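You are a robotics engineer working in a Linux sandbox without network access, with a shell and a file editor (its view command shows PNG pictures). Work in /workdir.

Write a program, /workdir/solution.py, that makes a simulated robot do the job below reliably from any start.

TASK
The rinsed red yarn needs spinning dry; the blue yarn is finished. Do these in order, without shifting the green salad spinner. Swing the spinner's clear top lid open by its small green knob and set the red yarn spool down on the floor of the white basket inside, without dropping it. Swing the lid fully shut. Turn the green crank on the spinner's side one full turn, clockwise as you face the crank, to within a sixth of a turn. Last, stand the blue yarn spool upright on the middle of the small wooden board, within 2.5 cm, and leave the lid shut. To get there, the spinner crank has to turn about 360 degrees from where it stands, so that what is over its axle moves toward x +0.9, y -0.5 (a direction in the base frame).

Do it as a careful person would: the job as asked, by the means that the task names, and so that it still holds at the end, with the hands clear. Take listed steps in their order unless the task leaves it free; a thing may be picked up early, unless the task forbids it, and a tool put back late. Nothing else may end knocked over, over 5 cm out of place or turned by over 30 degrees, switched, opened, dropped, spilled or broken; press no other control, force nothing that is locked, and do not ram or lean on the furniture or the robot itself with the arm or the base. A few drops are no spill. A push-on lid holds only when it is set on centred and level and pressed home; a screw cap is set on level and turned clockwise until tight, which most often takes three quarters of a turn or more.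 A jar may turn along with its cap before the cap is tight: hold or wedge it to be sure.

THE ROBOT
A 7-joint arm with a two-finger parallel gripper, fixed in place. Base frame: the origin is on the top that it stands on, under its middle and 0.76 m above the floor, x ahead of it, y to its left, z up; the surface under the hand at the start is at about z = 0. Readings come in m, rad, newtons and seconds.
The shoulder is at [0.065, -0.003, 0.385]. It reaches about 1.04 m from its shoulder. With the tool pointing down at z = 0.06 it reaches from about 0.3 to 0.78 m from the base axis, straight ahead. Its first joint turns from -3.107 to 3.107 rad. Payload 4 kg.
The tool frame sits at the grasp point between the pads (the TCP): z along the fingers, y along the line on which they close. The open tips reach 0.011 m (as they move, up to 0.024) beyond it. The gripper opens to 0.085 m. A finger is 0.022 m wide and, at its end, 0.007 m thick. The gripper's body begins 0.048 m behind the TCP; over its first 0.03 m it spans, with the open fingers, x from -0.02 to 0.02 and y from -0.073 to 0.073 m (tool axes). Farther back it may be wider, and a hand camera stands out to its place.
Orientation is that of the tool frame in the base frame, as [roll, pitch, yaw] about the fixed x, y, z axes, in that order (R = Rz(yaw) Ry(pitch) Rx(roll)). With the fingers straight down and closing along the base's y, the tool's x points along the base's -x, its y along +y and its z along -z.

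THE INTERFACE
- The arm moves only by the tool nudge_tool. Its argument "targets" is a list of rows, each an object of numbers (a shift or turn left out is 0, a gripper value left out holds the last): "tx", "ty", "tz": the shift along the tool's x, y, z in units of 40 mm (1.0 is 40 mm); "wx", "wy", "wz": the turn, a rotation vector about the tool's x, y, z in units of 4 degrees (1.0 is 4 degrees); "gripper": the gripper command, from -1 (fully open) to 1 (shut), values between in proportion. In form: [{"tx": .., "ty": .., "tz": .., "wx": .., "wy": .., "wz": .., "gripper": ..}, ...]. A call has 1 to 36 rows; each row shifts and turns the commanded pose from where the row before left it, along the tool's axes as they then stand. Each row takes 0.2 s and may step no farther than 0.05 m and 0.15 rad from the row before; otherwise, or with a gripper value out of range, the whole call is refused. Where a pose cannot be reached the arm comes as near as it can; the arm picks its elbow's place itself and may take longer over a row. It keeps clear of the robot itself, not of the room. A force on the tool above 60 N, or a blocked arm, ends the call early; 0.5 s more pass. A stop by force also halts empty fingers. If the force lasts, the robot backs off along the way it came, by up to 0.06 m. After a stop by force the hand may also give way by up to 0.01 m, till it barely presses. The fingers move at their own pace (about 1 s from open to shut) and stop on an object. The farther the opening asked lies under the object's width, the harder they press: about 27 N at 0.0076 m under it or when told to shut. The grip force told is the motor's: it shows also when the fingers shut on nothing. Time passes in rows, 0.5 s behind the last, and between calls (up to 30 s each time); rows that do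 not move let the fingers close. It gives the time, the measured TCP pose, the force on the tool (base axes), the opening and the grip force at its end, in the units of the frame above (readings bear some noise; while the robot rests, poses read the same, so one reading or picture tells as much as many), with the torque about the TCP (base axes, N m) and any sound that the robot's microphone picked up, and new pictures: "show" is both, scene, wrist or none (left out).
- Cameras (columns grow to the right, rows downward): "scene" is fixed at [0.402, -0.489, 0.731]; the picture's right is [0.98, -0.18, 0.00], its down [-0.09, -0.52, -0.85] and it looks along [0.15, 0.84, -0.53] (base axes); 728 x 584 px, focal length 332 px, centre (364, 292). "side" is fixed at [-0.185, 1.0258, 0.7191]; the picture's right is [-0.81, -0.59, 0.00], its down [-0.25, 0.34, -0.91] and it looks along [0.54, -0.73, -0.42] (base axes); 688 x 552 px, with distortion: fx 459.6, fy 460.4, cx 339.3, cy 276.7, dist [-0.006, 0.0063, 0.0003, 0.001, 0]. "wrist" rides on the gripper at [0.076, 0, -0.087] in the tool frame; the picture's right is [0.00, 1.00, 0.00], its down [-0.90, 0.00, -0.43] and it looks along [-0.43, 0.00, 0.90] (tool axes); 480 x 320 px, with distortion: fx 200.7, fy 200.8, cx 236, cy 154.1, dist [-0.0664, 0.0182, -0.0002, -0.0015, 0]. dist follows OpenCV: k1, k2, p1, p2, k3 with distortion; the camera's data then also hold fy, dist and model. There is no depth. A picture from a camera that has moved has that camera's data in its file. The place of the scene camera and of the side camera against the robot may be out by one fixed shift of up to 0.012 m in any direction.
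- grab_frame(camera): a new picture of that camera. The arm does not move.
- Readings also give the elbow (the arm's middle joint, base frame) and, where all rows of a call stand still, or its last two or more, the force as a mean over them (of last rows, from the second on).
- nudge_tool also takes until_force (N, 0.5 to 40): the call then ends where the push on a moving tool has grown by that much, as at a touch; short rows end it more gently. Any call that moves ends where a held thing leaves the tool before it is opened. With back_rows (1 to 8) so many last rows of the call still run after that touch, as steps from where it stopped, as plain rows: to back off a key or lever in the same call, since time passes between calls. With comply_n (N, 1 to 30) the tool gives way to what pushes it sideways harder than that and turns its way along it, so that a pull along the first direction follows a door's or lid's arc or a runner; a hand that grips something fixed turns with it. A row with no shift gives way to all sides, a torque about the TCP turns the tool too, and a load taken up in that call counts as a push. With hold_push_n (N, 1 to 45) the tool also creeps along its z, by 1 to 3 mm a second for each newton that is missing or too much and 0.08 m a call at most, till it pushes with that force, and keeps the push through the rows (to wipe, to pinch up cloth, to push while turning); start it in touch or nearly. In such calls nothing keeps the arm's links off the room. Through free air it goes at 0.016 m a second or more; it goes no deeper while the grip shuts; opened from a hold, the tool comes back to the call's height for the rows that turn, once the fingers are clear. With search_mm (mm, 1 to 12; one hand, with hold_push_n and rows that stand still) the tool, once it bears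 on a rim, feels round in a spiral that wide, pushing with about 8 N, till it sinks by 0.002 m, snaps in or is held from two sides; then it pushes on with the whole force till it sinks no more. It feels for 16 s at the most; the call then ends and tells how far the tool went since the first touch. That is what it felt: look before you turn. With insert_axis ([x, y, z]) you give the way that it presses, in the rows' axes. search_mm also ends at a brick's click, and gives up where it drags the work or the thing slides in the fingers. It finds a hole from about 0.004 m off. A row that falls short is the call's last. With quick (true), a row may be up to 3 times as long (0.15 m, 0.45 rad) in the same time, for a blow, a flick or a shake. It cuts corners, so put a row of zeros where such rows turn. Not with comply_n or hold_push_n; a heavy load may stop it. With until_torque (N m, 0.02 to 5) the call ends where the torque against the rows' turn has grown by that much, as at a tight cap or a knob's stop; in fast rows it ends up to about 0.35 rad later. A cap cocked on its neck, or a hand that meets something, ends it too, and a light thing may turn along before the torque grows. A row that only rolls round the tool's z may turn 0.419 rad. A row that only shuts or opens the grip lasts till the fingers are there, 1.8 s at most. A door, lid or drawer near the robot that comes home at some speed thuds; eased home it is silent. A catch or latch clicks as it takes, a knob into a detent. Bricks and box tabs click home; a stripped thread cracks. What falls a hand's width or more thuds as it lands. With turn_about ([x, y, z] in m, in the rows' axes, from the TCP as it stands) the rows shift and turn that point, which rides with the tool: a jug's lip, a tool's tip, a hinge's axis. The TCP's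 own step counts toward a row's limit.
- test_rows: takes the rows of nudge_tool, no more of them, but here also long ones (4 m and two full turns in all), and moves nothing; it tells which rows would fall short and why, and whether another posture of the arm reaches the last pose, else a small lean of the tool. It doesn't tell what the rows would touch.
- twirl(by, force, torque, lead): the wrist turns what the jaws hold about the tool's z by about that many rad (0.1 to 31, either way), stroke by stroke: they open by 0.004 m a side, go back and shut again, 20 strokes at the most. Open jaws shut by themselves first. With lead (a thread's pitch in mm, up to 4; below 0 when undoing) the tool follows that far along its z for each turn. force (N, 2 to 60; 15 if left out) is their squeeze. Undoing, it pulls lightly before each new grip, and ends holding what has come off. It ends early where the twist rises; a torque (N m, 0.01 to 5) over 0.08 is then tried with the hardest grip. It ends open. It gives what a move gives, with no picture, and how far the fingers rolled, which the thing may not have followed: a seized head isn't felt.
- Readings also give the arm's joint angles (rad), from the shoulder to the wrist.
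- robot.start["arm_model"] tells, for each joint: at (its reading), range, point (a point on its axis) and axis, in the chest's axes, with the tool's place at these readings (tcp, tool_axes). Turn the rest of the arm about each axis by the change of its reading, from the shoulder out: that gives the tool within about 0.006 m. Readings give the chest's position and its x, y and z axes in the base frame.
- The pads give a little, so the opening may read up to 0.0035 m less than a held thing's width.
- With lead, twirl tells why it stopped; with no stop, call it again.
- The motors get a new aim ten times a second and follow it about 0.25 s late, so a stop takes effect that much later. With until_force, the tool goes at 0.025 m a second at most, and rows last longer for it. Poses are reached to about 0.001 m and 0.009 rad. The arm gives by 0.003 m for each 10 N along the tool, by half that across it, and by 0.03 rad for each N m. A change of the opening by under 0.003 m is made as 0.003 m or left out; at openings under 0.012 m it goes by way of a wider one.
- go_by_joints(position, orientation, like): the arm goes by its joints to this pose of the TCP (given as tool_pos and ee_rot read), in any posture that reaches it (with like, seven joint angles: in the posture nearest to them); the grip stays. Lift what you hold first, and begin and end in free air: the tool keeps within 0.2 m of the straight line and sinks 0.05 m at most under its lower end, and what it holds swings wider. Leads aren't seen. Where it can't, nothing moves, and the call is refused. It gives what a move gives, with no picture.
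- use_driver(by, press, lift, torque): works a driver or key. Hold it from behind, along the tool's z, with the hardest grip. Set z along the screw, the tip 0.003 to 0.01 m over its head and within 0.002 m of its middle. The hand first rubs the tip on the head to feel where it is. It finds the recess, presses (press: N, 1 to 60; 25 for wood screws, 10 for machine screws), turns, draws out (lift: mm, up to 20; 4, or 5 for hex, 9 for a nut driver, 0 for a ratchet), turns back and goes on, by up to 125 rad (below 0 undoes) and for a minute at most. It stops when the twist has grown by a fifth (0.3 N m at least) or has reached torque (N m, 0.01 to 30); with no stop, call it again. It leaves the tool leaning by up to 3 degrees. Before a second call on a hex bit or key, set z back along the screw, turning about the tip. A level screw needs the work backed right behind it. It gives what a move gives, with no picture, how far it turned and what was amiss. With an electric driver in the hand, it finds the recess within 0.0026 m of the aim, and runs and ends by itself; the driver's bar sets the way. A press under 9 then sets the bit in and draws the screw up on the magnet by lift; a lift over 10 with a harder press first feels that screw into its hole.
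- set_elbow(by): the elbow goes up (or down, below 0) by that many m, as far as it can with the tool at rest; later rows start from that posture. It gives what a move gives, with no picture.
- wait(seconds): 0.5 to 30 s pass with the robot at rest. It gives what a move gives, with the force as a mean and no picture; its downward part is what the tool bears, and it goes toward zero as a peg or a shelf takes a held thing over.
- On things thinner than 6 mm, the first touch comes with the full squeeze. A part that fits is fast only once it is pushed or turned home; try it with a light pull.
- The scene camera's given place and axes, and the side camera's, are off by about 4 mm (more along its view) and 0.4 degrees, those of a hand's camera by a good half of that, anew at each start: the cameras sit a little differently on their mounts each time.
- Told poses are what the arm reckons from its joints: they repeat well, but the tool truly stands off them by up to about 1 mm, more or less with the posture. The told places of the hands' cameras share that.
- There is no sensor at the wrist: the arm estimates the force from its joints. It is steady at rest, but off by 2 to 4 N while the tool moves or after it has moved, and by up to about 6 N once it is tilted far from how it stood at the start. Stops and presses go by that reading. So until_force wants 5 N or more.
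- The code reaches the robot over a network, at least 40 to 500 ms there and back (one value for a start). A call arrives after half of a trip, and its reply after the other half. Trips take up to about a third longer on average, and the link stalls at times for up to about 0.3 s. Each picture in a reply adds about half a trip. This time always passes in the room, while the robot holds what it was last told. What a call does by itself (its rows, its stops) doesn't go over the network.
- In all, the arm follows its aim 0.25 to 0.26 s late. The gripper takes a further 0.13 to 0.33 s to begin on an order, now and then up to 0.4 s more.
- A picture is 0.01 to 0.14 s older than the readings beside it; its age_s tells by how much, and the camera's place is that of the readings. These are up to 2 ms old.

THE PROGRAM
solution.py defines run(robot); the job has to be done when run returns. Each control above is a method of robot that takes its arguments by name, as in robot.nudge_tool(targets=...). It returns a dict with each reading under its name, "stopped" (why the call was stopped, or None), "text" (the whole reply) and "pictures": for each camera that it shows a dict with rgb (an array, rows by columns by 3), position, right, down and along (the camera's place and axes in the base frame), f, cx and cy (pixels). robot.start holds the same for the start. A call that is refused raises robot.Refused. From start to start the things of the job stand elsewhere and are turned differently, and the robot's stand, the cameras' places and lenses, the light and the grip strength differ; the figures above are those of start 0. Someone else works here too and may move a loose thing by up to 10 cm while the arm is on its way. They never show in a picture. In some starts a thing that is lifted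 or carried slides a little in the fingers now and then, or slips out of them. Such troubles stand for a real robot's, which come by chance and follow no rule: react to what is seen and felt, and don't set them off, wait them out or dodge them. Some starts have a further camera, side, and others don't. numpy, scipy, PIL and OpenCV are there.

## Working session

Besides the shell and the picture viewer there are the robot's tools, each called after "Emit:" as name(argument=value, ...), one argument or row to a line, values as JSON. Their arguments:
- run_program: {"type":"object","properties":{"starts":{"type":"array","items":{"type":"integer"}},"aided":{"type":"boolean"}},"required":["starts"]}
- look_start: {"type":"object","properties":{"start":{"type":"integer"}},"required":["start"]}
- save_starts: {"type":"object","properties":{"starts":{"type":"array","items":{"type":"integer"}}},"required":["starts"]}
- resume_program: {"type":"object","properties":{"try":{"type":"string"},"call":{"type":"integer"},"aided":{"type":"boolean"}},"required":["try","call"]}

Start 0 reads:
t: 0.0
tool_pos: [0.2588, 0.2732, 0.6142]
ee_rot: [-3.141, 0.0, 3.141]
ft_force: [0.0, 0.0, 0.0]
wrist_torque: [0.0, 0.0, 0.0]
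opening: 0.0853
finger_force: 0.1
joint angles: [1.009, 0.112, 0.086, 1.066, -0.01, 1.965, 2.215]
elbow: [0.0899, 0.037, 0.8029]
chest position: [-0.0001, -0.0, 0.385]
chest axes: [[1.0, -0.0004, 0.0], [0.0004, 1.0, 0.0], [0.0, 0.0, 1.0]]
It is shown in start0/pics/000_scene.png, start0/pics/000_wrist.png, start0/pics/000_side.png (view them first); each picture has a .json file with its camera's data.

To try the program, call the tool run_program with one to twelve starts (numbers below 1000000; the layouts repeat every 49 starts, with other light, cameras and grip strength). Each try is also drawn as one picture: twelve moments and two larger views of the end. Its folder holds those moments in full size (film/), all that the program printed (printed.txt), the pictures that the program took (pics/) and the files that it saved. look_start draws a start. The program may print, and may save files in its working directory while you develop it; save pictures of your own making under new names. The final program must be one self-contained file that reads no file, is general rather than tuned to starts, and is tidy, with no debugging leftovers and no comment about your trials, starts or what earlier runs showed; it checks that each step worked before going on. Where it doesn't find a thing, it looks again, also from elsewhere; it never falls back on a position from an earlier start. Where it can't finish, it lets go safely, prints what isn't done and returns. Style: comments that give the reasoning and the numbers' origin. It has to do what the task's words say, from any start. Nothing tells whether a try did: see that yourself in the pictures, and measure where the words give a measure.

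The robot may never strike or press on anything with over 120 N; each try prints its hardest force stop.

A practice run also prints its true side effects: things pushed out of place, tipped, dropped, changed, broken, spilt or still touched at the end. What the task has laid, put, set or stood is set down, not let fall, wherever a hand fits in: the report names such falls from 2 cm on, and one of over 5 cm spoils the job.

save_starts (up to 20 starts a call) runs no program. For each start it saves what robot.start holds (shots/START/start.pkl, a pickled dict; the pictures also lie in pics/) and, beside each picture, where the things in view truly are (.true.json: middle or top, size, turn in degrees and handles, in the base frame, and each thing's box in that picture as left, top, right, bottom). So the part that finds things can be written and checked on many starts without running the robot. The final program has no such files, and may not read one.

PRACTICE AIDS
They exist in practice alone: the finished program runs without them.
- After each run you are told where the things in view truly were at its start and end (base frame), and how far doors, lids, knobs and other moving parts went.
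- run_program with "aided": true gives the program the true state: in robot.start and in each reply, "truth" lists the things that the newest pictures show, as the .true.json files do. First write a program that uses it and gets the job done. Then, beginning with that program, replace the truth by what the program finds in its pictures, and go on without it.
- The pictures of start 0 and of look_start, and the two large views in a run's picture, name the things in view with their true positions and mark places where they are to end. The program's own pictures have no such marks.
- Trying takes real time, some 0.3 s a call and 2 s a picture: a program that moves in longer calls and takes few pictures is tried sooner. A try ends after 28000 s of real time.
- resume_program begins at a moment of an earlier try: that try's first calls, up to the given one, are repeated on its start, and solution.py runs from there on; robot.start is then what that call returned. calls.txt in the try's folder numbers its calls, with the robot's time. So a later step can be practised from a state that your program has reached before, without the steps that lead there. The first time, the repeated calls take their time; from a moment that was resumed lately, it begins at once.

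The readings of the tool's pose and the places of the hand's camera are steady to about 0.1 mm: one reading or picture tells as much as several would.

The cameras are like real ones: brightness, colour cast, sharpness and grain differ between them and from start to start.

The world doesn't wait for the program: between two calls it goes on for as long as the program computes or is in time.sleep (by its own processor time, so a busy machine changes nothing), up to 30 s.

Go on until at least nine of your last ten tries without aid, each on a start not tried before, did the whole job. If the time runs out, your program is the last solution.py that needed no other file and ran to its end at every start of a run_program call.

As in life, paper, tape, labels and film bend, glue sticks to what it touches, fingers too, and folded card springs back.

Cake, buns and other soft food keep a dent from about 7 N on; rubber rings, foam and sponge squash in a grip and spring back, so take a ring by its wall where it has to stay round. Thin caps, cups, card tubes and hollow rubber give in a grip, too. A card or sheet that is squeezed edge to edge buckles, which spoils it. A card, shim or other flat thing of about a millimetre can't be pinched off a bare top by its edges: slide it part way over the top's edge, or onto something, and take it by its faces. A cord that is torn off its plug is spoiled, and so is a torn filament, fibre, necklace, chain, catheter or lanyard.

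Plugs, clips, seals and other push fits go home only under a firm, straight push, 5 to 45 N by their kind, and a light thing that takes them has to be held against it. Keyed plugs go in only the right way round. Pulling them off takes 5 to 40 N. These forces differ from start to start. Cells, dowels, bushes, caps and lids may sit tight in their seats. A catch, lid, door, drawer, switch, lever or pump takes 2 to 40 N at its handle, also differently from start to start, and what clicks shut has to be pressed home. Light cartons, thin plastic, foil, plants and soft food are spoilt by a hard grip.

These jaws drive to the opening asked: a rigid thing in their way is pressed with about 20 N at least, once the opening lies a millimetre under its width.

```bash
cd /workdir; ls -laR . | head -50; cat start0/pics/*.json
```

```text
.:
total 16
drwxr-xr-x  4 agent agent 4096 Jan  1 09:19 .
drwxr-xr-x 22 root  root  4096 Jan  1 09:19 ..
drwxr-xr-x  2 agent agent 4096 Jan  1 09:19 pics
drwxr-xr-x  3 agent agent 4096 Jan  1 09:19 start0

./pics:
total 8
drwxr-xr-x 2 agent agent 4096 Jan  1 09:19 .
drwxr-xr-x 4 agent agent 4096 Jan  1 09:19 ..

./start0:
total 12
drwxr-xr-x 3 agent agent 4096 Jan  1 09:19 .
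drwxr-xr-x 4 agent agent 4096 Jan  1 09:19 ..
drwxr-xr-x 2 agent agent 4096 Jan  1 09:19 pics

./start0/pics:
total 1324
drwxr-xr-x 2 agent agent   4096 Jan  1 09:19 .
drwxr-xr-x 3 agent agent   4096 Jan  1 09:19 ..
-rw-r--r-- 1 agent agent    194 Jan  1  1970 000_scene.json
-rw-r--r-- 1 agent agent 593093 Jan  1  1970 000_scene.png
-rw-r--r-- 1 agent agent    273 Jan  1  1970 000_side.json
-rw-r--r-- 1 agent agent 504889 Jan  1  1970 000_side.png
-rw-r--r-- 1 agent agent    275 Jan  1  1970 000_wrist.json
-rw-r--r-- 1 agent agent 232148 Jan  1  1970 000_wrist.png
{"position": [0.402, -0.489, 0.731], "right": [0.9843, -0.1765, 0.0], "down": [-0.0931, -0.5189, -0.8497], "along": [0.15, 0.8364, -0.5272], "f": 332.1, "cx": 364.0, "cy": 292.0, "age_s": 0.032}{"position": [-0.185, 1.0258, 0.7191], "right": [-0.8058, -0.5922, 0.0], "down": [-0.2506, 0.341, -0.906], "along": [0.5366, -0.7301, -0.4232], "f": 459.6, "cx": 339.3, "cy": 276.7, "fy": 460.4, "dist": [-0.006, 0.0063, 0.0003, 0.001, 0], "model": "radial", "age_s": 0.029}{"position": [0.1826, 0.2742, 0.7006], "right": [-0.0001, 1.0, 0.0003], "down": [0.9025, 0.0001, 0.4307], "along": [0.4307, 0.0003, -0.9025], "f": 200.7, "cx": 236.0, "cy": 154.1, "fy": 200.8, "dist": [-0.0664, 0.0182, -0.0002, -0.0015, 0], "model": "radial", "age_s": 0.023}
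```

View /workdir/start0/pics/000_scene.png

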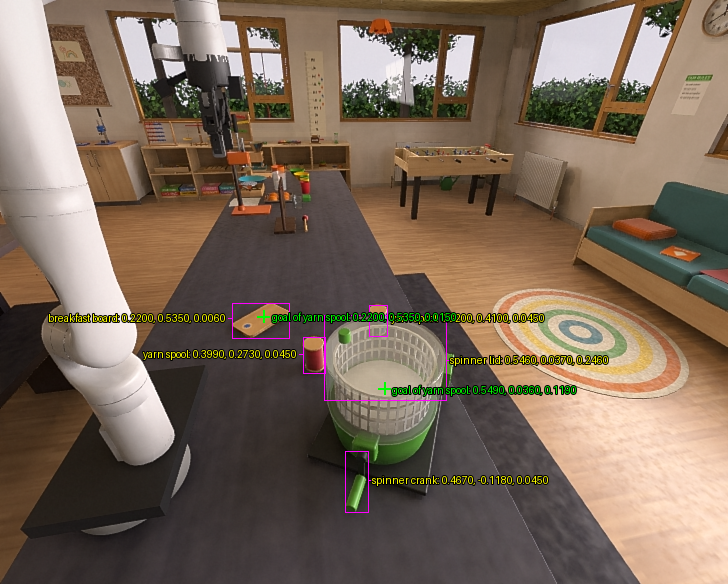

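View /workdir/start0/pics/000_wrist.png

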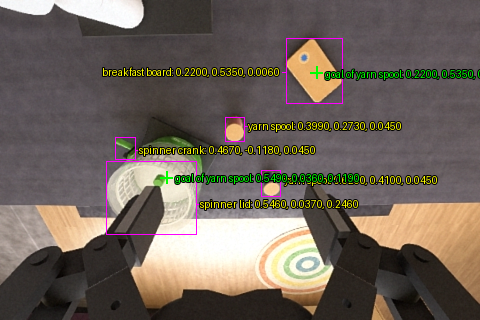

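View /workdir/start0/pics/000_side.png

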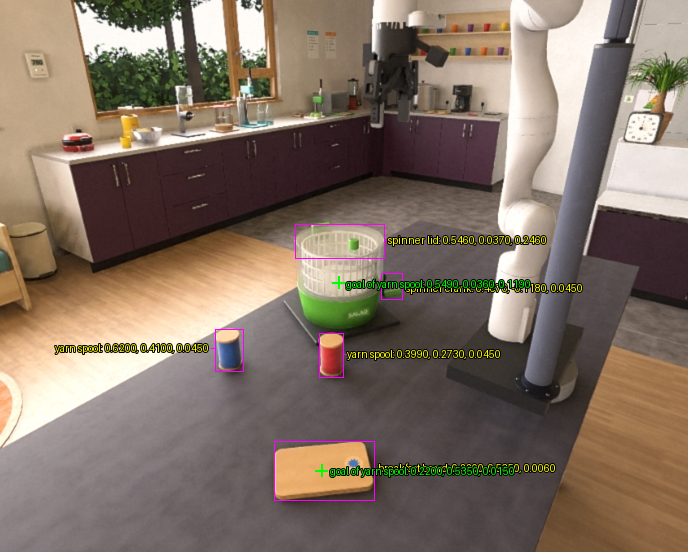

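Emit:
save_starts(
  starts=[0,1,2,3,4,5,6,7,8,9,10,11,12,13,14,15,16,17,18,19],
)

```text
shots/0: start.pkl, pics/000_scene.true.json, pics/000_wrist.true.json, pics/000_side.true.json
shots/1: start.pkl, pics/000_scene.true.json, pics/000_wrist.true.json, pics/000_side.true.json
shots/2: start.pkl, pics/000_scene.true.json, pics/000_wrist.true.json, pics/000_side.true.json
shots/3: start.pkl, pics/000_scene.true.json, pics/000_wrist.true.json, pics/000_side.true.json
shots/4: start.pkl, pics/000_scene.true.json, pics/000_wrist.true.json, pics/000_side.true.json
shots/5: start.pkl, pics/000_scene.true.json, pics/000_wrist.true.json, pics/000_side.true.json
shots/6: start.pkl, pics/000_scene.true.json, pics/000_wrist.true.json, pics/000_side.true.json
shots/7: start.pkl, pics/000_scene.true.json, pics/000_wrist.true.json, pics/000_side.true.json
shots/8: start.pkl, pics/000_scene.true.json, pics/000_wrist.true.json, pics/000_side.true.json
shots/9: start.pkl, pics/000_scene.true.json, pics/000_wrist.true.json, pics/000_side.true.json
shots/10: start.pkl, pics/000_scene.true.json, pics/000_wrist.true.json, pics/000_side.true.json
shots/11: start.pkl, pics/000_scene.true.json, pics/000_wrist.true.json, pics/000_side.true.json
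shots/12: start.pkl, pics/000_scene.true.json, pics/000_wrist.true.json, pics/000_side.true.json
shots/13: start.pkl, pics/000_scene.true.json, pics/000_wrist.true.json, pics/000_side.true.json
shots/14: start.pkl, pics/000_scene.true.json, pics/000_wrist.true.json, pics/000_side.true.json
shots/15: start.pkl, pics/000_scene.true.json, pics/000_wrist.true.json, pics/000_side.true.json
shots/16: start.pkl, pics/000_scene.true.json, pics/000_wrist.true.json, pics/000_side.true.json
shots/17: start.pkl, pics/000_scene.true.json, pics/000_wrist.true.json, pics/000_side.true.json
shots/18: start.pkl, pics/000_scene.true.json, pics/000_wrist.true.json, pics/000_side.true.json
shots/19: start.pkl, pics/000_scene.true.json, pics/000_wrist.true.json, pics/000_side.true.json
```

```bash
cd /workdir; ls shots/0 shots/0/pics; cat shots/0/pics/*.true.json; python3 -c "
import pickle
d=pickle.load(open('shots/0/start.pkl','rb'))
for k,v in d.items():
    if k=='pictures':
        for c,p in v.items(): print(c,{a:(b if a!='rgb' else b.shape) for a,b in p.items()})
    else: print(k,':',v)
"; nproc; free -g; python3 -V; pip list 2>/dev/null
```

```text
shots/0:
pics
start.pkl

shots/0/pics:
000_scene.json
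000_scene.png
000_scene.true.json
000_side.json
000_side.png
000_side.true.json
000_wrist.json
000_wrist.png
000_wrist.true.json
{"time_s": 0.0, "things": [{"name": "spinner lid", "centre": [0.546, 0.037, 0.246], "handles": [[0.47, 0.078, 0.262]], "moves": "turns", "axis": [0.47, 0.88, 0.0], "pivot": [0.668, -0.028, 0.244], "now": -0.0, "shut_open": [0.0, 95.0], "box": [324, 315, 446, 400]}, {"name": "yarn spool", "centre": [0.399, 0.273, 0.045], "size": [0.06, 0.06, 0.09], "yaw": 175.0, "tilt": 0, "foot_top_z": [0.0, 0.09], "box": [303, 337, 325, 373]}, {"name": "spinner basket", "top": [0.549, 0.036, 0.119], "size": [0.15, 0.15], "yaw": -118.0}, {"name": "spinner crank", "centre": [0.467, -0.118, 0.045], "handles": [[0.461, -0.13, 0.029]], "moves": "turns", "axis": [0.47, 0.88, 0.0], "pivot": [0.482, -0.09, 0.094], "now": -0.0, "shut_open": [0.0, 360.0], "box": [345, 451, 368, 512]}, {"name": "yarn spool", "centre": [0.62, 0.41, 0.045], "size": [0.06, 0.06, 0.09], "yaw": -83.0, "tilt": 0, "foot_top_z": [0.0, 0.09], "box": [369, 305, 387, 336]}, {"name": "breakfast board", "centre": [0.22, 0.535, 0.006], "size": [0.11, 0.18, 0.012], "yaw": 134.0, "tilt": 0, "foot_top_z": [0.0, 0.012], "box": [232, 303, 289, 338]}]}{"time_s": 0.0, "things": [{"name": "spinner lid", "centre": [0.546, 0.037, 0.246], "handles": [[0.47, 0.078, 0.262]], "moves": "turns", "axis": [0.47, 0.88, 0.0], "pivot": [0.668, -0.028, 0.244], "now": -0.0, "shut_open": [0.0, 95.0], "box": [295, 224, 384, 258]}, {"name": "yarn spool", "centre": [0.399, 0.273, 0.045], "size": [0.06, 0.06, 0.09], "yaw": 175.0, "tilt": 0, "foot_top_z": [0.0, 0.09], "box": [319, 333, 343, 377]}, {"name": "spinner basket", "top": [0.549, 0.036, 0.119], "size": [0.15, 0.15], "yaw": -118.0}, {"name": "spinner crank", "centre": [0.467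, -0.118, 0.045], "handles": [[0.461, -0.13, 0.029]], "moves": "turns", "axis": [0.47, 0.88, 0.0], "pivot": [0.482, -0.09, 0.094], "now": -0.0, "shut_open": [0.0, 360.0], "box": [381, 273, 402, 299]}, {"name": "yarn spool", "centre": [0.62, 0.41, 0.045], "size": [0.06, 0.06, 0.09], "yaw": -83.0, "tilt": 0, "foot_top_z": [0.0, 0.09], "box": [215, 329, 243, 371]}, {"name": "breakfast board", "centre": [0.22, 0.535, 0.006], "size": [0.11, 0.18, 0.012], "yaw": 134.0, "tilt": 0, "foot_top_z": [0.0, 0.012], "box": [274, 441, 374, 500]}]}{"time_s": 0.0, "things": [{"name": "spinner lid", "centre": [0.546, 0.037, 0.246], "handles": [[0.47, 0.078, 0.262]], "moves": "turns", "axis": [0.47, 0.88, 0.0], "pivot": [0.668, -0.028, 0.244], "now": -0.0, "shut_open": [0.0, 95.0], "box": [106, 161, 196, 234]}, {"name": "yarn spool", "centre": [0.399, 0.273, 0.045], "size": [0.06, 0.06, 0.09], "yaw": 175.0, "tilt": 0, "foot_top_z": [0.0, 0.09], "box": [225, 117, 244, 141]}, {"name": "spinner basket", "top": [0.549, 0.036, 0.119], "size": [0.15, 0.15], "yaw": -118.0}, {"name": "spinner crank", "centre": [0.467, -0.118, 0.045], "handles": [[0.461, -0.13, 0.029]], "moves": "turns", "axis": [0.47, 0.88, 0.0], "pivot": [0.482, -0.09, 0.094], "now": -0.0, "shut_open": [0.0, 360.0], "box": [115, 137, 135, 159]}, {"name": "yarn spool", "centre": [0.62, 0.41, 0.045], "size": [0.06, 0.06, 0.09], "yaw": -83.0, "tilt": 0, "foot_top_z": [0.0, 0.09], "box": [261, 170, 280, 196]}, {"name": "breakfast board", "centre": [0.22, 0.535, 0.006], "size": [0.11, 0.18, 0.012], "yaw": 134.0, "tilt": 0, "foot_top_z": [0.0, 0.012], "box": [286, 38, 342, 103]}]}stopped : None
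text : t: 0.0
tool_pos: [0.2588, 0.2732, 0.6142]
ee_rot: [-3.141, 0.0, 3.141]
ft_force: [0.0, 0.0, 0.0]
wrist_torque: [0.0, 0.0, 0.0]
opening: 0.0853
finger_force: 0.1
joint angles: [1.009, 0.112, 0.086, 1.066, -0.01, 1.965, 2.215]
elbow: [0.0899, 0.037, 0.8029]
chest position: [-0.0001, -0.0, 0.385]
chest axes: [[1.0, -0.0004, 0.0], [0.0004, 1.0, 0.0], [0.0, 0.0, 1.0]]
t : 0.0
tool_pos : [0.2588, 0.2732, 0.6142]
ee_rot : [-3.141, 0.0, 3.141]
ft_force : [0.0, 0.0, 0.0]
wrist_torque : [0.0, 0.0, 0.0]
opening : 0.0853
finger_force : 0.1
joint angles : [1.009, 0.112, 0.086, 1.066, -0.01, 1.965, 2.215]
elbow : [0.0899, 0.037, 0.8029]
chest position : [-0.0001, -0.0, 0.385]
chest axes : [[1.0, -0.0004, 0.0], [0.0004, 1.0, 0.0], [0.0, 0.0, 1.0]]
scene {'position': array([ 0.402, -0.489,  0.731]), 'right': array([ 0.9843, -0.1765,  0.    ]), 'down': array([-0.0931, -0.5189, -0.8497]), 'along': array([ 0.15  ,  0.8364, -0.5272]), 'f': 332.1, 'cx': 364.0, 'cy': 292.0, 'age_s': 0.032, 'rgb': (584, 728, 3)}
wrist {'position': array([0.1826, 0.2742, 0.7006]), 'right': array([-1.e-04,  1.e+00,  3.e-04]), 'down': array([9.025e-01, 1.000e-04, 4.307e-01]), 'along': array([ 4.307e-01,  3.000e-04, -9.025e-01]), 'f': 200.7, 'cx': 236.0, 'cy': 154.1, 'fy': 200.8, 'dist': array([-0.0664,  0.0182, -0.0002, -0.0015,  0.    ]), 'model': 'radial', 'age_s': 0.023, 'rgb': (320, 480, 3)}
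side {'position': array([-0.185 ,  1.0258,  0.7191]), 'right': array([-0.8058, -0.5922,  0.    ]), 'down': array([-0.2506,  0.341 , -0.906 ]), 'along': array([ 0.5366, -0.7301, -0.4232]), 'f': 459.6, 'cx': 339.3, 'cy': 276.7, 'fy': 460.4, 'dist': array([-0.006 ,  0.0063,  0.0003,  0.001 ,  0.    ]), 'model': 'radial', 'age_s': 0.029, 'rgb': (552, 688, 3)}
arm_model : {'at': [1.00845, 0.111, 0.08604, 1.06552, -0.0103, 1.96489, 2.2143], 'range': [[-3.05433, 3.05433], [-2.19911, 2.19911], [-3.05433, 3.05433], [0.03491, 2.53073], [-3.05433, 3.05433], [-2.04204, 2.04204], [-3.05433, 3.05433]], 'point': [[0.06, 0.0, -0.1283], [0.0645, -0.0029, 0.0], [0.0824, 0.0135, 0.2091], [0.0897, 0.037, 0.4181], [0.2001, 0.1948, 0.4982], [0.2587, 0.2731, 0.5389], [0.2586, 0.2733, 0.3715]], 'axis': [[0.0, 0.0, 1.0], [-0.846, 0.5331, 0.0], [-0.0591, -0.0938, -0.9938], [-0.7974, 0.6034, -0.0095], [-0.5541, -0.7384, -0.3844], [-0.7998, 0.6003, -0.0001], [-0.0003, -0.0003, 1.0]], 'slides': [False, False, False, False, False, False, False], 'tcp': [0.2586, 0.2733, 0.2294], 'tool_axes': [[-1.0, 0.0004, -0.0003], [0.0004, 1.0, 0.0003], [0.0003, 0.0003, -1.0]]}
2
               total        used        free      shared  buff/cache   available
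Mem:               3           0           3           0           0           3
Swap:              0           0           0
Python 3.13.15
```

Emit:
save_starts(
  starts=[20,21,22,23,24,25,26,27,28,29,30,31,32,33,34,35],
)

```text
shots/20: start.pkl, pics/000_scene.true.json, pics/000_wrist.true.json, pics/000_side.true.json
shots/21: start.pkl, pics/000_scene.true.json, pics/000_wrist.true.json, pics/000_side.true.json
shots/22: start.pkl, pics/000_scene.true.json, pics/000_wrist.true.json, pics/000_side.true.json
shots/23: start.pkl, pics/000_scene.true.json, pics/000_wrist.true.json, pics/000_side.true.json
shots/24: start.pkl, pics/000_scene.true.json, pics/000_wrist.true.json, pics/000_side.true.json
shots/25: start.pkl, pics/000_scene.true.json, pics/000_wrist.true.json, pics/000_side.true.json
shots/26: start.pkl, pics/000_scene.true.json, pics/000_wrist.true.json, pics/000_side.true.json
shots/27: start.pkl, pics/000_scene.true.json, pics/000_wrist.true.json, pics/000_side.true.json
shots/28: start.pkl, pics/000_scene.true.json, pics/000_wrist.true.json, pics/000_side.true.json
shots/29: start.pkl, pics/000_scene.true.json, pics/000_wrist.true.json, pics/000_side.true.json
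shots/30: start.pkl, pics/000_scene.true.json, pics/000_wrist.true.json, pics/000_side.true.json
shots/31: start.pkl, pics/000_scene.true.json, pics/000_wrist.true.json, pics/000_side.true.json
shots/32: start.pkl, pics/000_scene.true.json, pics/000_wrist.true.json, pics/000_side.true.json
shots/33: start.pkl, pics/000_scene.true.json, pics/000_wrist.true.json, pics/000_side.true.json
shots/34: start.pkl, pics/000_scene.true.json, pics/000_wrist.true.json, pics/000_side.true.json
shots/35: start.pkl, pics/000_scene.true.json, pics/000_wrist.true.json, pics/000_side.true.json
```

```bash
cd /workdir; cat > tab.py <<'E'
import pickle,json,numpy as np,glob
for s in range(36):
    d=pickle.load(open(f'shots/{s}/start.pkl','rb'))
    th={}
    for f in glob.glob(f'shots/{s}/pics/*.true.json'):
        for t in json.load(open(f))['things']:
            th[(t['name'],tuple(t.get('centre',t.get('top'))))]=t
    print('---',s,d['tool_pos'],d['ee_rot'],d['joint angles'],d['chest position'],[(c,p['rgb'].shape[:2],np.round(p['position'],2).tolist(),p['f']) for c,p in d['pictures'].items()])
    for k,t in sorted(th.items()):
        print('   ',{a:b for a,b in t.items() if a not in('box','moves','tilt')})
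E
python3 tab.py | cut -c1-330 | head -130
```

```text
--- 0 [0.2588, 0.2732, 0.6142] [-3.141, 0.0, 3.141] [1.009, 0.112, 0.086, 1.066, -0.01, 1.965, 2.215] [-0.0001, -0.0, 0.385] [('scene', (584, 728), [0.4, -0.49, 0.73], 332.1), ('wrist', (320, 480), [0.18, 0.27, 0.7], 200.7), ('side', (552, 688), [-0.18, 1.03, 0.72], 459.6)]
    {'name': 'breakfast board', 'centre': [0.22, 0.535, 0.006], 'size': [0.11, 0.18, 0.012], 'yaw': 134.0, 'foot_top_z': [0.0, 0.012]}
    {'name': 'spinner basket', 'top': [0.549, 0.036, 0.119], 'size': [0.15, 0.15], 'yaw': -118.0}
    {'name': 'spinner crank', 'centre': [0.467, -0.118, 0.045], 'handles': [[0.461, -0.13, 0.029]], 'axis': [0.47, 0.88, 0.0], 'pivot': [0.482, -0.09, 0.094], 'now': -0.0, 'shut_open': [0.0, 360.0]}
    {'name': 'spinner lid', 'centre': [0.546, 0.037, 0.246], 'handles': [[0.47, 0.078, 0.262]], 'axis': [0.47, 0.88, 0.0], 'pivot': [0.668, -0.028, 0.244], 'now': -0.0, 'shut_open': [0.0, 95.0]}
    {'name': 'yarn spool', 'centre': [0.399, 0.273, 0.045], 'size': [0.06, 0.06, 0.09], 'yaw': 175.0, 'foot_top_z': [0.0, 0.09]}
    {'name': 'yarn spool', 'centre': [0.62, 0.41, 0.045], 'size': [0.06, 0.06, 0.09], 'yaw': -83.0, 'foot_top_z': [0.0, 0.09]}
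--- 1 [0.2283, 0.298, 0.608] [-3.14, 0.0, 3.14] [1.107, 0.117, 0.066, 1.08, -0.007, 1.946, 2.096] [-0.0001, -0.0, 0.3847] [('scene', (584, 728), [0.4, -0.49, 0.57], 282.7), ('wrist', (320, 480), [0.15, 0.3, 0.69], 200.7), ('side', (552, 688), [1.0, -0.7, 0.62], 432.3)]
    {'name': 'breakfast board', 'centre': [0.808, -0.026, 0.006], 'size': [0.11, 0.18, 0.012], 'yaw': 69.0, 'foot_top_z': [0.0, 0.012]}
    {'name': 'spinner basket', 'top': [0.353, 0.377, 0.119], 'size': [0.15, 0.15], 'yaw': -161.0}
    {'name': 'spinner crank', 'centre': [0.188, 0.32, 0.045], 'handles': [[0.175, 0.315, 0.029]], 'axis': [0.95, 0.33, 0.0], 'pivot': [0.219, 0.33, 0.094], 'now': -0.0, 'shut_open': [0.0, 360.0]}
    {'name': 'spinner lid', 'centre': [0.352, 0.38, 0.246], 'handles': [[0.323, 0.462, 0.262]], 'axis': [0.95, 0.33, 0.0], 'pivot': [0.397, 0.249, 0.244], 'now': -0.0, 'shut_open': [0.0, 95.0]}
    {'name': 'yarn spool', 'centre': [0.389, -0.023, 0.045], 'size': [0.06, 0.06, 0.09], 'yaw': -66.0, 'foot_top_z': [0.0, 0.09]}
    {'name': 'yarn spool', 'centre': [0.616, 0.24, 0.045], 'size': [0.06, 0.06, 0.09], 'yaw': -138.0, 'foot_top_z': [0.0, 0.09]}
--- 2 [0.1391, 0.3494, 0.5814] [3.141, 0.0, 3.142] [1.257, 0.138, -0.11, 1.145, 0.016, 1.857, 1.78] [0.0002, -0.0001, 0.3849] [('scene', (584, 728), [0.22, 0.64, 0.73], 286.3), ('wrist', (320, 480), [0.06, 0.35, 0.67], 200.7), ('side', (552, 688), [1.71, 0.52, 0.71], 732.3)]
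    {'name': 'breakfast board', 'centre': [0.653, -0.274, 0.006], 'size': [0.11, 0.18, 0.012], 'yaw': 62.0, 'foot_top_z': [0.0, 0.012]}
    {'name': 'spinner basket', 'top': [0.461, 0.328, 0.119], 'size': [0.15, 0.15], 'yaw': 126.0}
    {'name': 'spinner crank', 'centre': [0.358, 0.469, 0.045], 'handles': [[0.35, 0.48, 0.029]], 'axis': [0.59, -0.81, 0.0], 'pivot': [0.377, 0.443, 0.094], 'now': -0.0, 'shut_open': [0.0, 360.0]}
    {'name': 'spinner lid', 'centre': [0.463, 0.33, 0.246], 'handles': [[0.534, 0.381, 0.262]], 'axis': [0.59, -0.81, 0.0], 'pivot': [0.352, 0.248, 0.244], 'now': -0.0, 'shut_open': [0.0, 95.0]}
    {'name': 'yarn spool', 'centre': [0.365, -0.078, 0.045], 'size': [0.06, 0.06, 0.09], 'yaw': 34.0, 'foot_top_z': [0.0, 0.09]}
    {'name': 'yarn spool', 'centre': [0.751, 0.036, 0.045], 'size': [0.06, 0.06, 0.09], 'yaw': 35.0, 'foot_top_z': [0.0, 0.09]}
--- 3 [0.3344, 0.1726, 0.5812] [-3.141, 0.0, -3.142] [0.485, 0.054, -0.079, 1.241, 0.005, 1.847, 2.578] [0.0001, 0.0001, 0.3848] [('scene', (584, 728), [0.22, 0.64, 0.73], 274.6), ('wrist', (320, 480), [0.26, 0.17, 0.67], 200.7), ('side', (552, 688), [1.41, 0.19, 0.72], 466.8)]
    {'name': 'breakfast board', 'centre': [0.66, 0.44, 0.006], 'size': [0.11, 0.18, 0.012], 'yaw': 89.0, 'foot_top_z': [0.0, 0.012]}
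    {'name': 'spinner basket', 'top': [0.351, -0.112, 0.119], 'size': [0.15, 0.15], 'yaw': 84.0}
    {'name': 'spinner crank', 'centre': [0.369, 0.061, 0.045], 'handles': [[0.37, 0.075, 0.029]], 'axis': [-0.1, -0.99, 0.0], 'pivot': [0.366, 0.029, 0.094], 'now': -0.0, 'shut_open': [0.0, 360.0]}
    {'name': 'spinner lid', 'centre': [0.354, -0.113, 0.246], 'handles': [[0.441, -0.122, 0.262]], 'axis': [-0.1, -0.99, 0.0], 'pivot': [0.217, -0.099, 0.244], 'now': -0.0, 'shut_open': [0.0, 95.0]}
    {'name': 'yarn spool', 'centre': [0.505, 0.184, 0.045], 'size': [0.06, 0.06, 0.09], 'yaw': 156.0, 'foot_top_z': [0.0, 0.09]}
    {'name': 'yarn spool', 'centre': [0.692, 0.109, 0.045], 'size': [0.06, 0.06, 0.09], 'yaw': 75.0, 'foot_top_z': [0.0, 0.09]}
--- 4 [0.3715, -0.0582, 0.5811] [-3.141, 0.0, 3.141] [0.257, 0.024, 0.466, 1.274, -0.012, 1.847, -2.936] [0.0001, -0.0002, 0.3848] [('scene', (584, 728), [0.06, -0.64, 0.73], 324.5), ('wrist', (320, 480), [0.3, -0.06, 0.67], 200.7), ('side', (552, 688), [0.92, 0.91, 0.69], 502.9)]
    {'name': 'breakfast board', 'centre': [0.886, 0.039, 0.006], 'size': [0.11, 0.18, 0.012], 'yaw': 123.0, 'foot_top_z': [0.0, 0.012]}
    {'name': 'spinner basket', 'top': [0.583, 0.17, 0.119], 'size': [0.15, 0.15], 'yaw': 134.0}
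    {'name': 'spinner crank', 'centre': [0.462, 0.295, 0.045], 'handles': [[0.452, 0.305, 0.029]], 'axis': [0.7, -0.72, 0.0], 'pivot': [0.484, 0.272, 0.094], 'now': -0.0, 'shut_open': [0.0, 360.0]}
    {'name': 'spinner lid', 'centre': [0.585, 0.172, 0.246], 'handles': [[0.648, 0.233, 0.262]], 'axis': [0.7, -0.72, 0.0], 'pivot': [0.487, 0.076, 0.244], 'now': -0.0, 'shut_open': [0.0, 95.0]}
    {'name': 'yarn spool', 'centre': [0.657, -0.217, 0.045], 'size': [0.06, 0.06, 0.09], 'yaw': -121.0, 'foot_top_z': [0.0, 0.09]}
    {'name': 'yarn spool', 'centre': [0.786, 0.107, 0.045], 'size': [0.06, 0.06, 0.09], 'yaw': 45.0, 'foot_top_z': [0.0, 0.09]}
--- 5 [0.3667, -0.0852, 0.5811] [-3.142, 0.002, 3.14] [0.208, 0.026, 0.508, 1.272, -0.012, 1.845, -2.847] [-0.0001, -0.0001, 0.3848] [('scene', (584, 728), [0.05, -0.64, 0.73], 294.3), ('wrist', (320, 480), [0.29, -0.09, 0.67], 200.7), ('side', (552, 688), [0.95, -1.11, 0.78], 613.9)]
    {'name': 'breakfast board', 'centre': [0.824, -0.101, 0.006], 'size': [0.11, 0.18, 0.012], 'yaw': -28.0, 'foot_top_z': [0.0, 0.012]}
    {'name': 'spinner basket', 'top': [0.494, 0.265, 0.119], 'size': [0.15, 0.15], 'yaw': -161.0}
    {'name': 'spinner crank', 'centre': [0.329, 0.209, 0.045], 'handles': [[0.316, 0.205, 0.029]], 'axis': [0.95, 0.32, 0.0], 'pivot': [0.36, 0.219, 0.094], 'now': -0.0, 'shut_open': [0.0, 360.0]}
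    {'name': 'spinner lid', 'centre': [0.493, 0.268, 0.246], 'handles': [[0.465, 0.35, 0.262]], 'axis': [0.95, 0.32, 0.0], 'pivot': [0.538, 0.137, 0.244], 'now': -0.0, 'shut_open': [0.0, 95.0]}
    {'name': 'yarn spool', 'centre': [0.515, -0.119, 0.045], 'size': [0.06, 0.06, 0.09], 'yaw': -141.0, 'foot_top_z': [0.0, 0.09]}
    {'name': 'yarn spool', 'centre': [0.745, 0.134, 0.045], 'size': [0.06, 0.06, 0.09], 'yaw': -81.0, 'foot_top_z': [0.0, 0.09]}
--- 6 [0.3683, 0.0477, 0.4894] [3.141, 0.002, -3.138] [-1.833, -0.539, -1.19, 1.574, -0.508, 1.758, -2.545] [-0.0, -0.0001, 0.3848] [('scene', (584, 728), [0.4, -0.64, 1.03], 292.8), ('wrist', (320, 480), [0.29, 0.05, 0.58], 200.7), ('side', (552, 688), [0.13, -0.75, 0.92], 514.2)]
    {'name': 'breakfast board', 'centre': [0.851, -0.227, 0.306], 'size': [0.11, 0.18, 0.012], 'yaw': -9.0, 'foot_top_z': [0.3, 0.312]}
    {'name': 'salad spinner', 'centre': [0.617, 0.227, 0.425], 'size': [0.275, 0.275, 0.25], 'yaw': 3.0, 'foot_top_z': [0.3, 0.55]}
    {'name': 'spinner basket', 'centre': [0.615, 0.224, 0.446], 'axis': [0.0, 0.0, 1.0], 'pivot': [0.615, 0.224, 0.413], 'now': -0.0, 'shut_open': [0.0, 360.0]}
    {'name': 'spinner crank', 'centre': [0.789, 0.234, 0.345], 'handles': [[0.803, 0.235, 0.329]], 'axis': [-1.0, -0.06, 0.0], 'pivot': [0.757, 0.232, 0.394], 'now': -0.0, 'shut_open': [0.0, 360.0]}
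    {'name': 'spinner lid', 'centre': [0.615, 0.221, 0.546], 'handles': [[0.62, 0.134, 0.562]], 'axis': [-1.0, -0.06, 0.0], 'pivot': [0.607, 0.359, 0.544], 'now': -0.0, 'shut_open': [0.0, 95.0]}
    {'name': 'yarn spool', 'centre': [0.374, -0.01, 0.345], 'size': [0.06, 0.06, 0.09], 'yaw': -178.0, 'foot_top_z': [0.3, 0.39]}
    {'name': 'yarn spool', 'centre': [0.659, 0.02, 0.345], 'size': [0.06, 0.06, 0.09], 'yaw': 114.0, 'foot_top_z': [0.3, 0.39]}
--- 7 [0.3644, -0.0929, 0.5807] [-3.141, -0.002, 3.142] [0.106, 0.03, 0.428, 1.271, -0.012, 1.847, -2.822] [-0.0001, -0.0001, 0.3849] [('scene', (584, 728), [0.4, -0.64, 0.73], 294.4), ('wrist', (320, 480), [0.29, -0.09, 0.67], 200.7), ('side', (552, 688), [1.41, -0.01, 0.6], 483.1)]
    {'name': 'breakfast board', 'centre': [0.735, -0.109, 0.006], 'size': [0.11, 0.18, 0.012], 'yaw': -29.0, 'foot_top_z': [0.0, 0.012]}
    {'name': 'spinner basket', 'top': [0.442, 0.221, 0.119], 'size': [0.15, 0.15], 'yaw': 31.0}
    {'name': 'spinner crank', 'centre': [0.591, 0.312, 0.045], 'handles': [[0.602, 0.319, 0.029]], 'axis': [-0.85, -0.52, 0.0], 'pivot': [0.563, 0.295, 0.094], 'now': -0.0, 'shut_open': [0.0, 360.0]}
    {'name': 'spinner lid', 'centre': [0.443, 0.219, 0.246], 'handles': [[0.489, 0.144, 0.262]], 'axis': [-0.85, -0.52, 0.0], 'pivot': [0.371, 0.336, 0.244], 'now': -0.0, 'shut_open': [0.0, 95.0]}
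    {'name': 'yarn spool', 'centre': [0.464, -0.181, 0.045], 'size': [0.06, 0.06, 0.09], 'yaw': 124.0, 'foot_top_z': [0.0, 0.09]}
    {'name': 'yarn spool', 'centre': [0.656, 0.099, 0.045], 'size': [0.06, 0.06, 0.09], 'yaw': -69.0, 'foot_top_z': [0.0, 0.09]}
--- 8 [0.3652, -0.0707, 0.4894] [3.14, 0.0, -3.142] [-0.248, -0.002, -0.016, 1.593, 0.0, 1.55, -2.908] [0.0, -0.0001, 0.3849] [('scene', (584, 728), [0.06, 0.5, 1.03], 361.4), ('wrist', (320, 480), [0.29, -0.07, 0.58], 200.7), ('side', (552, 688), [1.25, -0.53, 0.88], 428.2)]
    {'name': 'breakfast board', 'centre': [0.806, -0.17, 0.306], 'size': [0.11, 0.18, 0.012], 'yaw': -34.0, 'foot_top_z': [0.3, 0.312]}
    {'name': 'spinner crank', 'centre': [0.501, 0.199, 0.345], 'handles': [[0.494, 0.187, 0.329]], 'axis': [0.54, 0.84, 0.0], 'pivot': [0.519, 0.226, 0.394], 'now': -0.0, 'shut_open': [0.0, 360.0]}
    {'name': 'spinner lid', 'centre': [0.594, 0.347, 0.546], 'handles': [[0.521, 0.394, 0.562]], 'axis': [0.54, 0.84, 0.0], 'pivot': [0.709, 0.271, 0.544], 'now': -0.0, 'shut_open': [0.0, 95.0]}
    {'name': 'yarn spool', 'centre': [0.573, -0.071, 0.345], 'size': [0.06, 0.06, 0.09], 'yaw': 51.0, 'foot_top_z': [0.3, 0.39]}
    {'name': 'yarn spool', 'centre': [0.833, 0.031, 0.345], 'size': [0.06, 0.06, 0.09], 'yaw': -8.0, 'foot_top_z': [0.3, 0.39]}
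--- 9 [0.3648, -0.2795, 0.5813] [-3.142, 0.0, -3.142] [-0.586, 0.278, 0.253, 0.97, -0.072, 1.901, -2.335] [-0.0, 0.0001, 0.385] [('scene', (584, 728), [0.23, -0.64, 0.73], 358.8), ('wrist', (320, 480), [0.29, -0.28, 0.67], 200.7), ('side', (552, 688), [0.13, -0.8, 0.71], 535.3)]
    {'name': 'breakfast board', 'centre': [0.824, -0.1, 0.006], 'size': [0.11, 0.18, 0.012], 'yaw': 6.0, 'foot_top_z': [0.0, 0.012]}
    {'name': 'spinner basket', 'top': [0.438, 0.188, 0.119], 'size': [0.15, 0.15], 'yaw': -38.0}
    {'name': 'spinner crank', 'centre': [0.575, 0.08, 0.045], 'handles': [[0.586, 0.072, 0.029]], 'axis': [-0.79, 0.62, 0.0], 'pivot': [0.55, 0.1, 0.094], 'now': -0.0, 'shut_open': [0.0, 360.0]}
    {'name': 'spinner lid', 'centre': [0.437, 0.186, 0.246], 'handles': [[0.383, 0.117, 0.262]], 'axis': [-0.79, 0.62, 0.0], 'pivot': [0.522, 0.294, 0.244], 'now': -0.0, 'shut_open': [0.0, 95.0]}
    {'name': 'yarn spool', 'centre': [0.594, -0.195, 0.045], 'size': [0.06, 0.06, 0.09], 'yaw': 173.0, 'foot_top_z': [0.0, 0.09]}
    {'name': 'yarn spool', 'centre': [0.792, 0.129, 0.045], 'size': [0.06, 0.06, 0.09], 'yaw': -168.0, 'foot_top_z': [0.0, 0.09]}
--- 10 [0.3327, -0.1752, 0.5812] [-3.14, 0.0, -3.14] [-0.14, 0.042, 0.469, 1.257, -0.019, 1.847, -2.538] [-0.0, -0.0002, 0.3848] [('scene', (584, 728), [0.23, -0.64, 0.73], 283.3), ('wrist', (320, 480), [0.26, -0.18, 0.67], 200.7), ('side', (552, 688), [-0.2, -0.72, 0.68], 483.4)]
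    {'name': 'breakfast board', 'centre': [0.591, -0.518, 0.006], 'size': [0.11, 0.18, 0.012], 'yaw': -94.0, 'foot_top_z': [0.0, 0.012]}
    {'name': 'spinner basket', 'top': [0.611, -0.048, 0.119], 'size': [0.15, 0.15], 'yaw': -24.0}
    {'name': 'spinner crank', 'centre': [0.771, -0.118, 0.045], 'handles': [[0.783, -0.123, 0.029]], 'axis': [-0.92, 0.4, 0.0], 'pivot': [0.741, -0.105, 0.094], 'now': -0.0, 'shut_open': [0.0, 360.0]}
    {'name': 'spinner lid', 'centre': [0.61, -0.051, 0.246], 'handles': [[0.575, -0.13, 0.262]], 'axis': [-0.92, 0.4, 0.0], 'pivot': [0.665, 0.076, 0.244], 'now': -0.0, 'shut_open': [0.0, 95.0]}
    {'name': 'yarn spool', 'centre': [0.371, -0.372, 0.045], 'size': [0.06, 0.06, 0.09], 'yaw': -53.0, 'foot_top_z': [0.0, 0.09]}
    {'name': 'yarn spool', 'centre': [0.697, -0.315, 0.045], 'size': [0.06, 0.06, 0.09], 'yaw': -85.0, 'foot_top_z': [0.0, 0.09]}
--- 11 [0.3228, 0.3276, 0.5807] [-3.141, 0.0, -3.141] [0.929, 0.295, 0.063, 0.942, -0.019, 1.906, 2.267] [0.0002, 0.0001, 0.3846] [('scene', (584, 728), [0.4, -0.64, 0.57], 276.6), ('wrist', (320, 480), [0.25, 0.33, 0.67], 200.7), ('side', (552, 688), [1.38, -0.24, 0.77], 526.1)]
    {'name': 'breakfast board', 'centre': [0.695, 0.531, 0.006], 'size': [0.11, 0.18, 0.012], 'yaw': 106.0, 'foot_top_z': [0.0, 0.012]}
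    {'name': 'spinner basket', 'top': [0.441, 0.083, 0.119], 'size': [0.15, 0.15], 'yaw': -29.0}
    {'name': 'spinner crank', 'centre': [0.593, -0.002, 0.045], 'handles': [[0.605, -0.009, 0.029]], 'axis': [-0.87, 0.49, 0.0], 'pivot': [0.565, 0.014, 0.094], 'now': -0.0, 'shut_open': [0.0, 360.0]}
    {'name': 'spinner lid', 'centre': [0.44, 0.081, 0.246], 'handles': [[0.397, 0.005, 0.262]], 'axis': [-0.87, 0.49, 0.0], 'pivot': [0.507, 0.201, 0.244], 'now': -0.0, 'shut_open': [0.0, 95.0]}
    {'name': 'yarn spool', 'centre': [0.504, 0.34, 0.045], 'size': [0.06, 0.06, 0.09], 'yaw': -156.0, 'foot_top_z': [0.0, 0.09]}
    {'name': 'yarn spool', 'centre': [0.805, 0.11, 0.045], 'size': [0.06, 0.06, 0.09], 'yaw': -25.0, 'foot_top_z': [0.0, 0.09]}
--- 12 [0.4037, 0.2199, 0.5811] [3.141, 0.0, 3.141] [0.422, 0.276, -0.229, 0.977, 0.065, 1.895, 2.52] [-0.0001, -0.0002, 0.3848] [('scene', (584, 728), [0.23, -0.64, 0.57], 282.7), ('wrist', (320, 480), [0.33, 0.22, 0.67], 200.7), ('side', (552, 688), [1.24, -0.7, 0.54], 441.4)]
    {'name': 'breakfast board', 'centre': [0.885, -0.144, 0.006], 'size': [0.11, 0.18, 0.012], 'yaw': 66.0, 'foot_top_z': [0.0, 0.012]}
    {'name': 'spinner basket', 'centre': [0.449, 0.193, 0.146], 'axis': [0.0, 0.0, 1.0], 'pivot': [0.449, 0.193, 0.113], 'now': -0.0, 'shut_open': [0.0, 360.0]}
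    {'name': 'spinner crank', 'centre': [0.623, 0.21, 0.045], 'handles': [[0.636, 0.211, 0.029]], 'axis': [-1.0, -0.1, 0.0], 'pivot': [0.59, 0.207, 0.094], 'now': -0.0, 'shut_open': [0.0, 360.0]}
    {'name': 'spinner lid', 'centre': [0.449, 0.19, 0.246], 'handles': [[0.458, 0.103, 0.262]], 'axis': [-1.0, -0.1, 0.0], 'pivot': [0.436, 0.327, 0.244], 'now': -0.0, 'shut_open': [0.0, 95.0]}
    {'name': 'yarn spool', 'centre': [0.601, -0.151, 0.045], 'size': [0.06, 0.06, 0.09], 'yaw': -151.0, 'foot_top_z': [0.0, 0.09]}
    {'name': 'yarn spool', 'centre': [0.728, 0.011, 0.045], 'size': [0.06, 0.06, 0.09], 'yaw': 27.0, 'foot_top_z': [0.0, 0.09]}
--- 13 [0.2403, 0.2892, 0.6213] [3.142, 0.0, 3.142] [1.084, 0.126, 0.096, 1.023, -0.014, 1.993, 2.147] [0.0001, -0.0002, 0.3848] [('scene', (584, 728), [0.06, 0.49, 0.58], 244.0), ('wrist', (320, 480), [0.17, 0.29, 0.71], 200.7), ('side', (552, 688), [-0.02, 0.87, 0.64], 558.6)]
    {'name': 'breakfast board', 'centre': [0.363, -0.407, 0.006], 'size': [0.11, 0.18, 0.012], 'yaw': -43.0, 'foot_top_z': [0.0, 0.012]}
    {'name': 'spinner basket', 'top': [0.67, 0.173, 0.119], 'size': [0.15, 0.15], 'yaw': 131.0}
    {'name': 'spinner crank', 'centre': [0.555, 0.304, 0.045], 'handles': [[0.546, 0.315, 0.029]], 'axis': [0.66, -0.75, 0.0], 'pivot': [0.576, 0.28, 0.094], 'now': -0.0, 'shut_open': [0.0, 360.0]}
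    {'name': 'spinner lid', 'centre': [0.672, 0.175, 0.246], 'handles': [[0.737, 0.233, 0.262]], 'axis': [0.66, -0.75, 0.0], 'pivot': [0.568, 0.084, 0.244], 'now': -0.0, 'shut_open': [0.0, 95.0]}
    {'name': 'yarn spool', 'centre': [0.392, 0.066, 0.045], 'size': [0.06, 0.06, 0.09], 'yaw': 48.0, 'foot_top_z': [0.0, 0.09]}
    {'name': 'yarn spool', 'centre': [0.612, -0.083, 0.045], 'size': [0.06, 0.06, 0.09], 'yaw': 161.0, 'foot_top_z': [0.0, 0.09]}
--- 14 [0.1498, 0.345, 0.5811] [-3.141, 0.0, 3.141] [1.304, 0.131, -0.009, 1.154, 0.002, 1.857, 1.829] [-0.0001, -0.0, 0.3848] [('scene', (584, 728), [0.06, 0.64, 0.73], 282.2), ('wrist', (320, 480), [0.07, 0.34, 0.67], 200.7), ('side', (552, 688), [0.89, -0.65, 0.63], 455.3)]
    {'name': 'breakfast board', 'centre': [0.374, -0.133, 0.006], 'size': [0.11, 0.18, 0.012], 'yaw': 30.0, 'foot_top_z': [0.0, 0.012]}
    {'name': 'spinner basket', 'top': [0.733, 0.339, 0.119], 'size': [0.15, 0.15], 'yaw': -153.0}
    {'name': 'spinner crank', 'centre': [0.577, 0.261, 0.045], 'handles': [[0.565, 0.255, 0.029]], 'axis': [0.89, 0.45, 0.0], 'pivot': [0.606, 0.275, 0.094], 'now': -0.0, 'shut_open': [0.0, 360.0]}
    {'name': 'spinner lid', 'centre': [0.732, 0.342, 0.246], 'handles': [[0.693, 0.419, 0.262]], 'axis': [0.89, 0.45, 0.0], 'pivot': [0.794, 0.218, 0.244], 'now': -0.0, 'shut_open': [0.0, 95.0]}
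    {'name': 'yarn spool', 'centre': [0.351, 0.222, 0.045], 'size': [0.06, 0.06, 0.09], 'yaw': 163.0, 'foot_top_z': [0.0, 0.09]}
    {'name': 'yarn spool', 'centre': [0.604, 0.023, 0.045], 'size': [0.06, 0.06, 0.09], 'yaw': -147.0, 'foot_top_z': [0.0, 0.09]}
--- 15 [0.1639, 0.3389, 0.5817] [3.14, 0.0, 3.142] [1.335, 0.122, 0.08, 1.162, -0.01, 1.855, 1.883] [-0.0001, -0.0, 0.3847] [('scene', (584, 728), [0.22, 0.64, 0.73], 244.0), ('wrist', (320, 480), [0.09, 0.34, 0.67], 200.7), ('side', (552, 688), [1.09, 0.96, 0.54], 437.2)]
    {'name': 'breakfast board', 'centre': [0.517, 0.641, 0.006], 'size': [0.11, 0.18, 0.012], 'yaw': 70.0, 'foot_top_z': [0.0, 0.012]}
    {'name': 'spinner basket', 'top': [0.424, 0.015, 0.119], 'size': [0.15, 0.15], 'yaw': 125.0}
    {'name': 'spinner crank', 'centre': [0.323, 0.158, 0.045], 'handles': [[0.315, 0.169, 0.029]], 'axis': [0.57, -0.82, 0.0], 'pivot': [0.342, 0.131, 0.094], 'now': -0.0, 'shut_open': [0.0, 360.0]}
    {'name': 'spinner lid', 'centre': [0.426, 0.016, 0.246], 'handles': [[0.497, 0.067, 0.262]], 'axis': [0.57, -0.82, 0.0], 'pivot': [0.313, -0.063, 0.244], 'now': -0.0, 'shut_open': [0.0, 95.0]}
    {'name': 'yarn spool', 'centre': [0.47, 0.331, 0.045], 'size': [0.06, 0.06, 0.09], 'yaw': 43.0, 'foot_top_z': [0.0, 0.09]}
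    {'name': 'yarn spool', 'centre': [0.728, 0.297, 0.045], 'size': [0.06, 0.06, 0.09], 'yaw': 15.0, 'foot_top_z': [0.0, 0.09]}
--- 16 [0.3003, 0.2267, 0.5812] [-3.142, 0.0, -3.141] [0.813, 0.065, 0.068, 1.229, -0.005, 1.848, 2.395] [0.0001, -0.0001, 0.3848] [('scene', (584, 728), [0.05, -0.49, 0.73], 260.5), ('wrist', (320, 480), [0.22, 0.23, 0.67], 200.7), ('side', (552, 688), [1.17, 0.76, 0.68], 489.5)]
    {'name': 'breakfast board', 'centre': [0.891, 0.035, 0.006], 'size': [0.11, 0.18, 0.012], 'yaw': 42.0, 'foot_top_z': [0.0, 0.012]}
    {'name': 'spinner basket', 'top': [0.528, 0.161, 0.119], 'size': [0.15, 0.15], 'yaw': 131.0}
    {'name': 'spinner crank', 'centre': [0.412, 0.292, 0.045], 'handles': [[0.403, 0.302, 0.029]], 'axis': [0.66, -0.75, 0.0], 'pivot': [0.434, 0.268, 0.094], 'now': -0.0, 'shut_open': [0.0, 360.0]}
    {'name': 'spinner lid', 'centre': [0.53, 0.163, 0.246], 'handles': [[0.595, 0.22, 0.262]], 'axis': [0.66, -0.75, 0.0], 'pivot': [0.426, 0.072, 0.244], 'now': -0.0, 'shut_open': [0.0, 95.0]}
    {'name': 'yarn spool', 'centre': [0.794, -0.131, 0.045], 'size': [0.06, 0.06, 0.09], 'yaw': 60.0, 'foot_top_z': [0.0, 0.09]}
    {'name': 'yarn spool', 'centre': [0.815, 0.195, 0.045], 'size': [0.06, 0.06, 0.09], 'yaw': 60.0, 'foot_top_z': [0.0, 0.09]}
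--- 17 [0.346, -0.147, 0.5809] [-3.14, -0.002, -3.136] [-0.038, 0.035, 0.468, 1.264, -0.014, 1.845, -2.635] [0.0001, 0.0001, 0.3848] [('scene', (584, 728), [0.06, -0.64, 0.73], 342.8), ('wrist', (320, 480), [0.27, -0.15, 0.67], 200.7), ('side', (552, 688), [1.33, -0.56, 0.78], 458.1)]
    {'name': 'breakfast board', 'centre': [0.699, -0.464, 0.006], 'size': [0.11, 0.18, 0.012], 'yaw': -38.0, 'foot_top_z': [0.0, 0.012]}
    {'name': 'spinner basket', 'top': [0.433, 0.019, 0.119], 'size': [0.15, 0.15], 'yaw': 25.0}
    {'name': 'spinner crank', 'centre': [0.591, 0.092, 0.045], 'handles': [[0.604, 0.098, 0.029]], 'axis': [-0.91, -0.42, 0.0], 'pivot': [0.562, 0.078, 0.094], 'now': -0.0, 'shut_open': [0.0, 360.0]}
    {'name': 'spinner lid', 'centre': [0.434, 0.016, 0.246], 'handles': [[0.471, -0.063, 0.262]], 'axis': [-0.91, -0.42, 0.0], 'pivot': [0.377, 0.142, 0.244], 'now': -0.0, 'shut_open': [0.0, 95.0]}
    {'name': 'yarn spool', 'centre': [0.297, -0.36, 0.045], 'size': [0.06, 0.06, 0.09], 'yaw': 151.0, 'foot_top_z': [0.0, 0.09]}
    {'name': 'yarn spool', 'centre': [0.672, -0.303, 0.045], 'size': [0.06, 0.06, 0.09], 'yaw': -31.0, 'foot_top_z': [0.0, 0.09]}
--- 18 [0.2939, 0.2349, 0.5818] [3.14, 0.002, -3.14] [0.833, 0.066, 0.054, 1.225, -0.003, 1.847, 2.365] [-0.0, -0.0001, 0.3849] [('scene', (584, 728), [0.4, 0.64, 0.73], 278.3), ('wrist', (320, 480), [0.22, 0.24, 0.67], 200.7), ('side', (552, 688), [1.56, -0.71, 0.76], 607.2)]
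    {'name': 'breakfast board', 'centre': [0.885, -0.004, 0.006], 'size': [0.11, 0.18, 0.012], 'yaw': 37.0, 'foot_top_z': [0.0, 0.012]}
    {'name': 'spinner basket', 'top': [0.53, 0.088, 0.119], 'size': [0.15, 0.15], 'yaw': 64.0}
    {'name': 'spinner crank', 'centre': [0.607, 0.244, 0.045], 'handles': [[0.613, 0.257, 0.029]], 'axis': [-0.44, -0.9, 0.0], 'pivot': [0.592, 0.215, 0.094], 'now': -0.0, 'shut_open': [0.0, 360.0]}Traceback (most recent call last):
  File "/workdir/tab.py", line 8, in <module>
    print('---',s,d['tool_pos'],d['ee_rot'],d['joint angles'],d['chest position'],[(c,p['rgb'].shape[:2],np.round(p['position'],2).tolist(),p['f']) for c,p in d['pictures'].items()])
    ~~~~~^^^^^^^^^^^^^^^^^^^^^^^^^^^^^^^^^^^^^^^^^^^^^^^^^^^^^^^^^^^^^^^^^^^^^^^^^^^^^^^^^^^^^^^^^^^^^^^^^^^^^^^^^^^^^^^^^^^^^^^^^^^^^^^^^^^^^^^^^^^^^^^^^^^^^^^^^^^^^^^^^^^^^^^^^^^^^
BrokenPipeError: [Errno 32] Broken pipe
```

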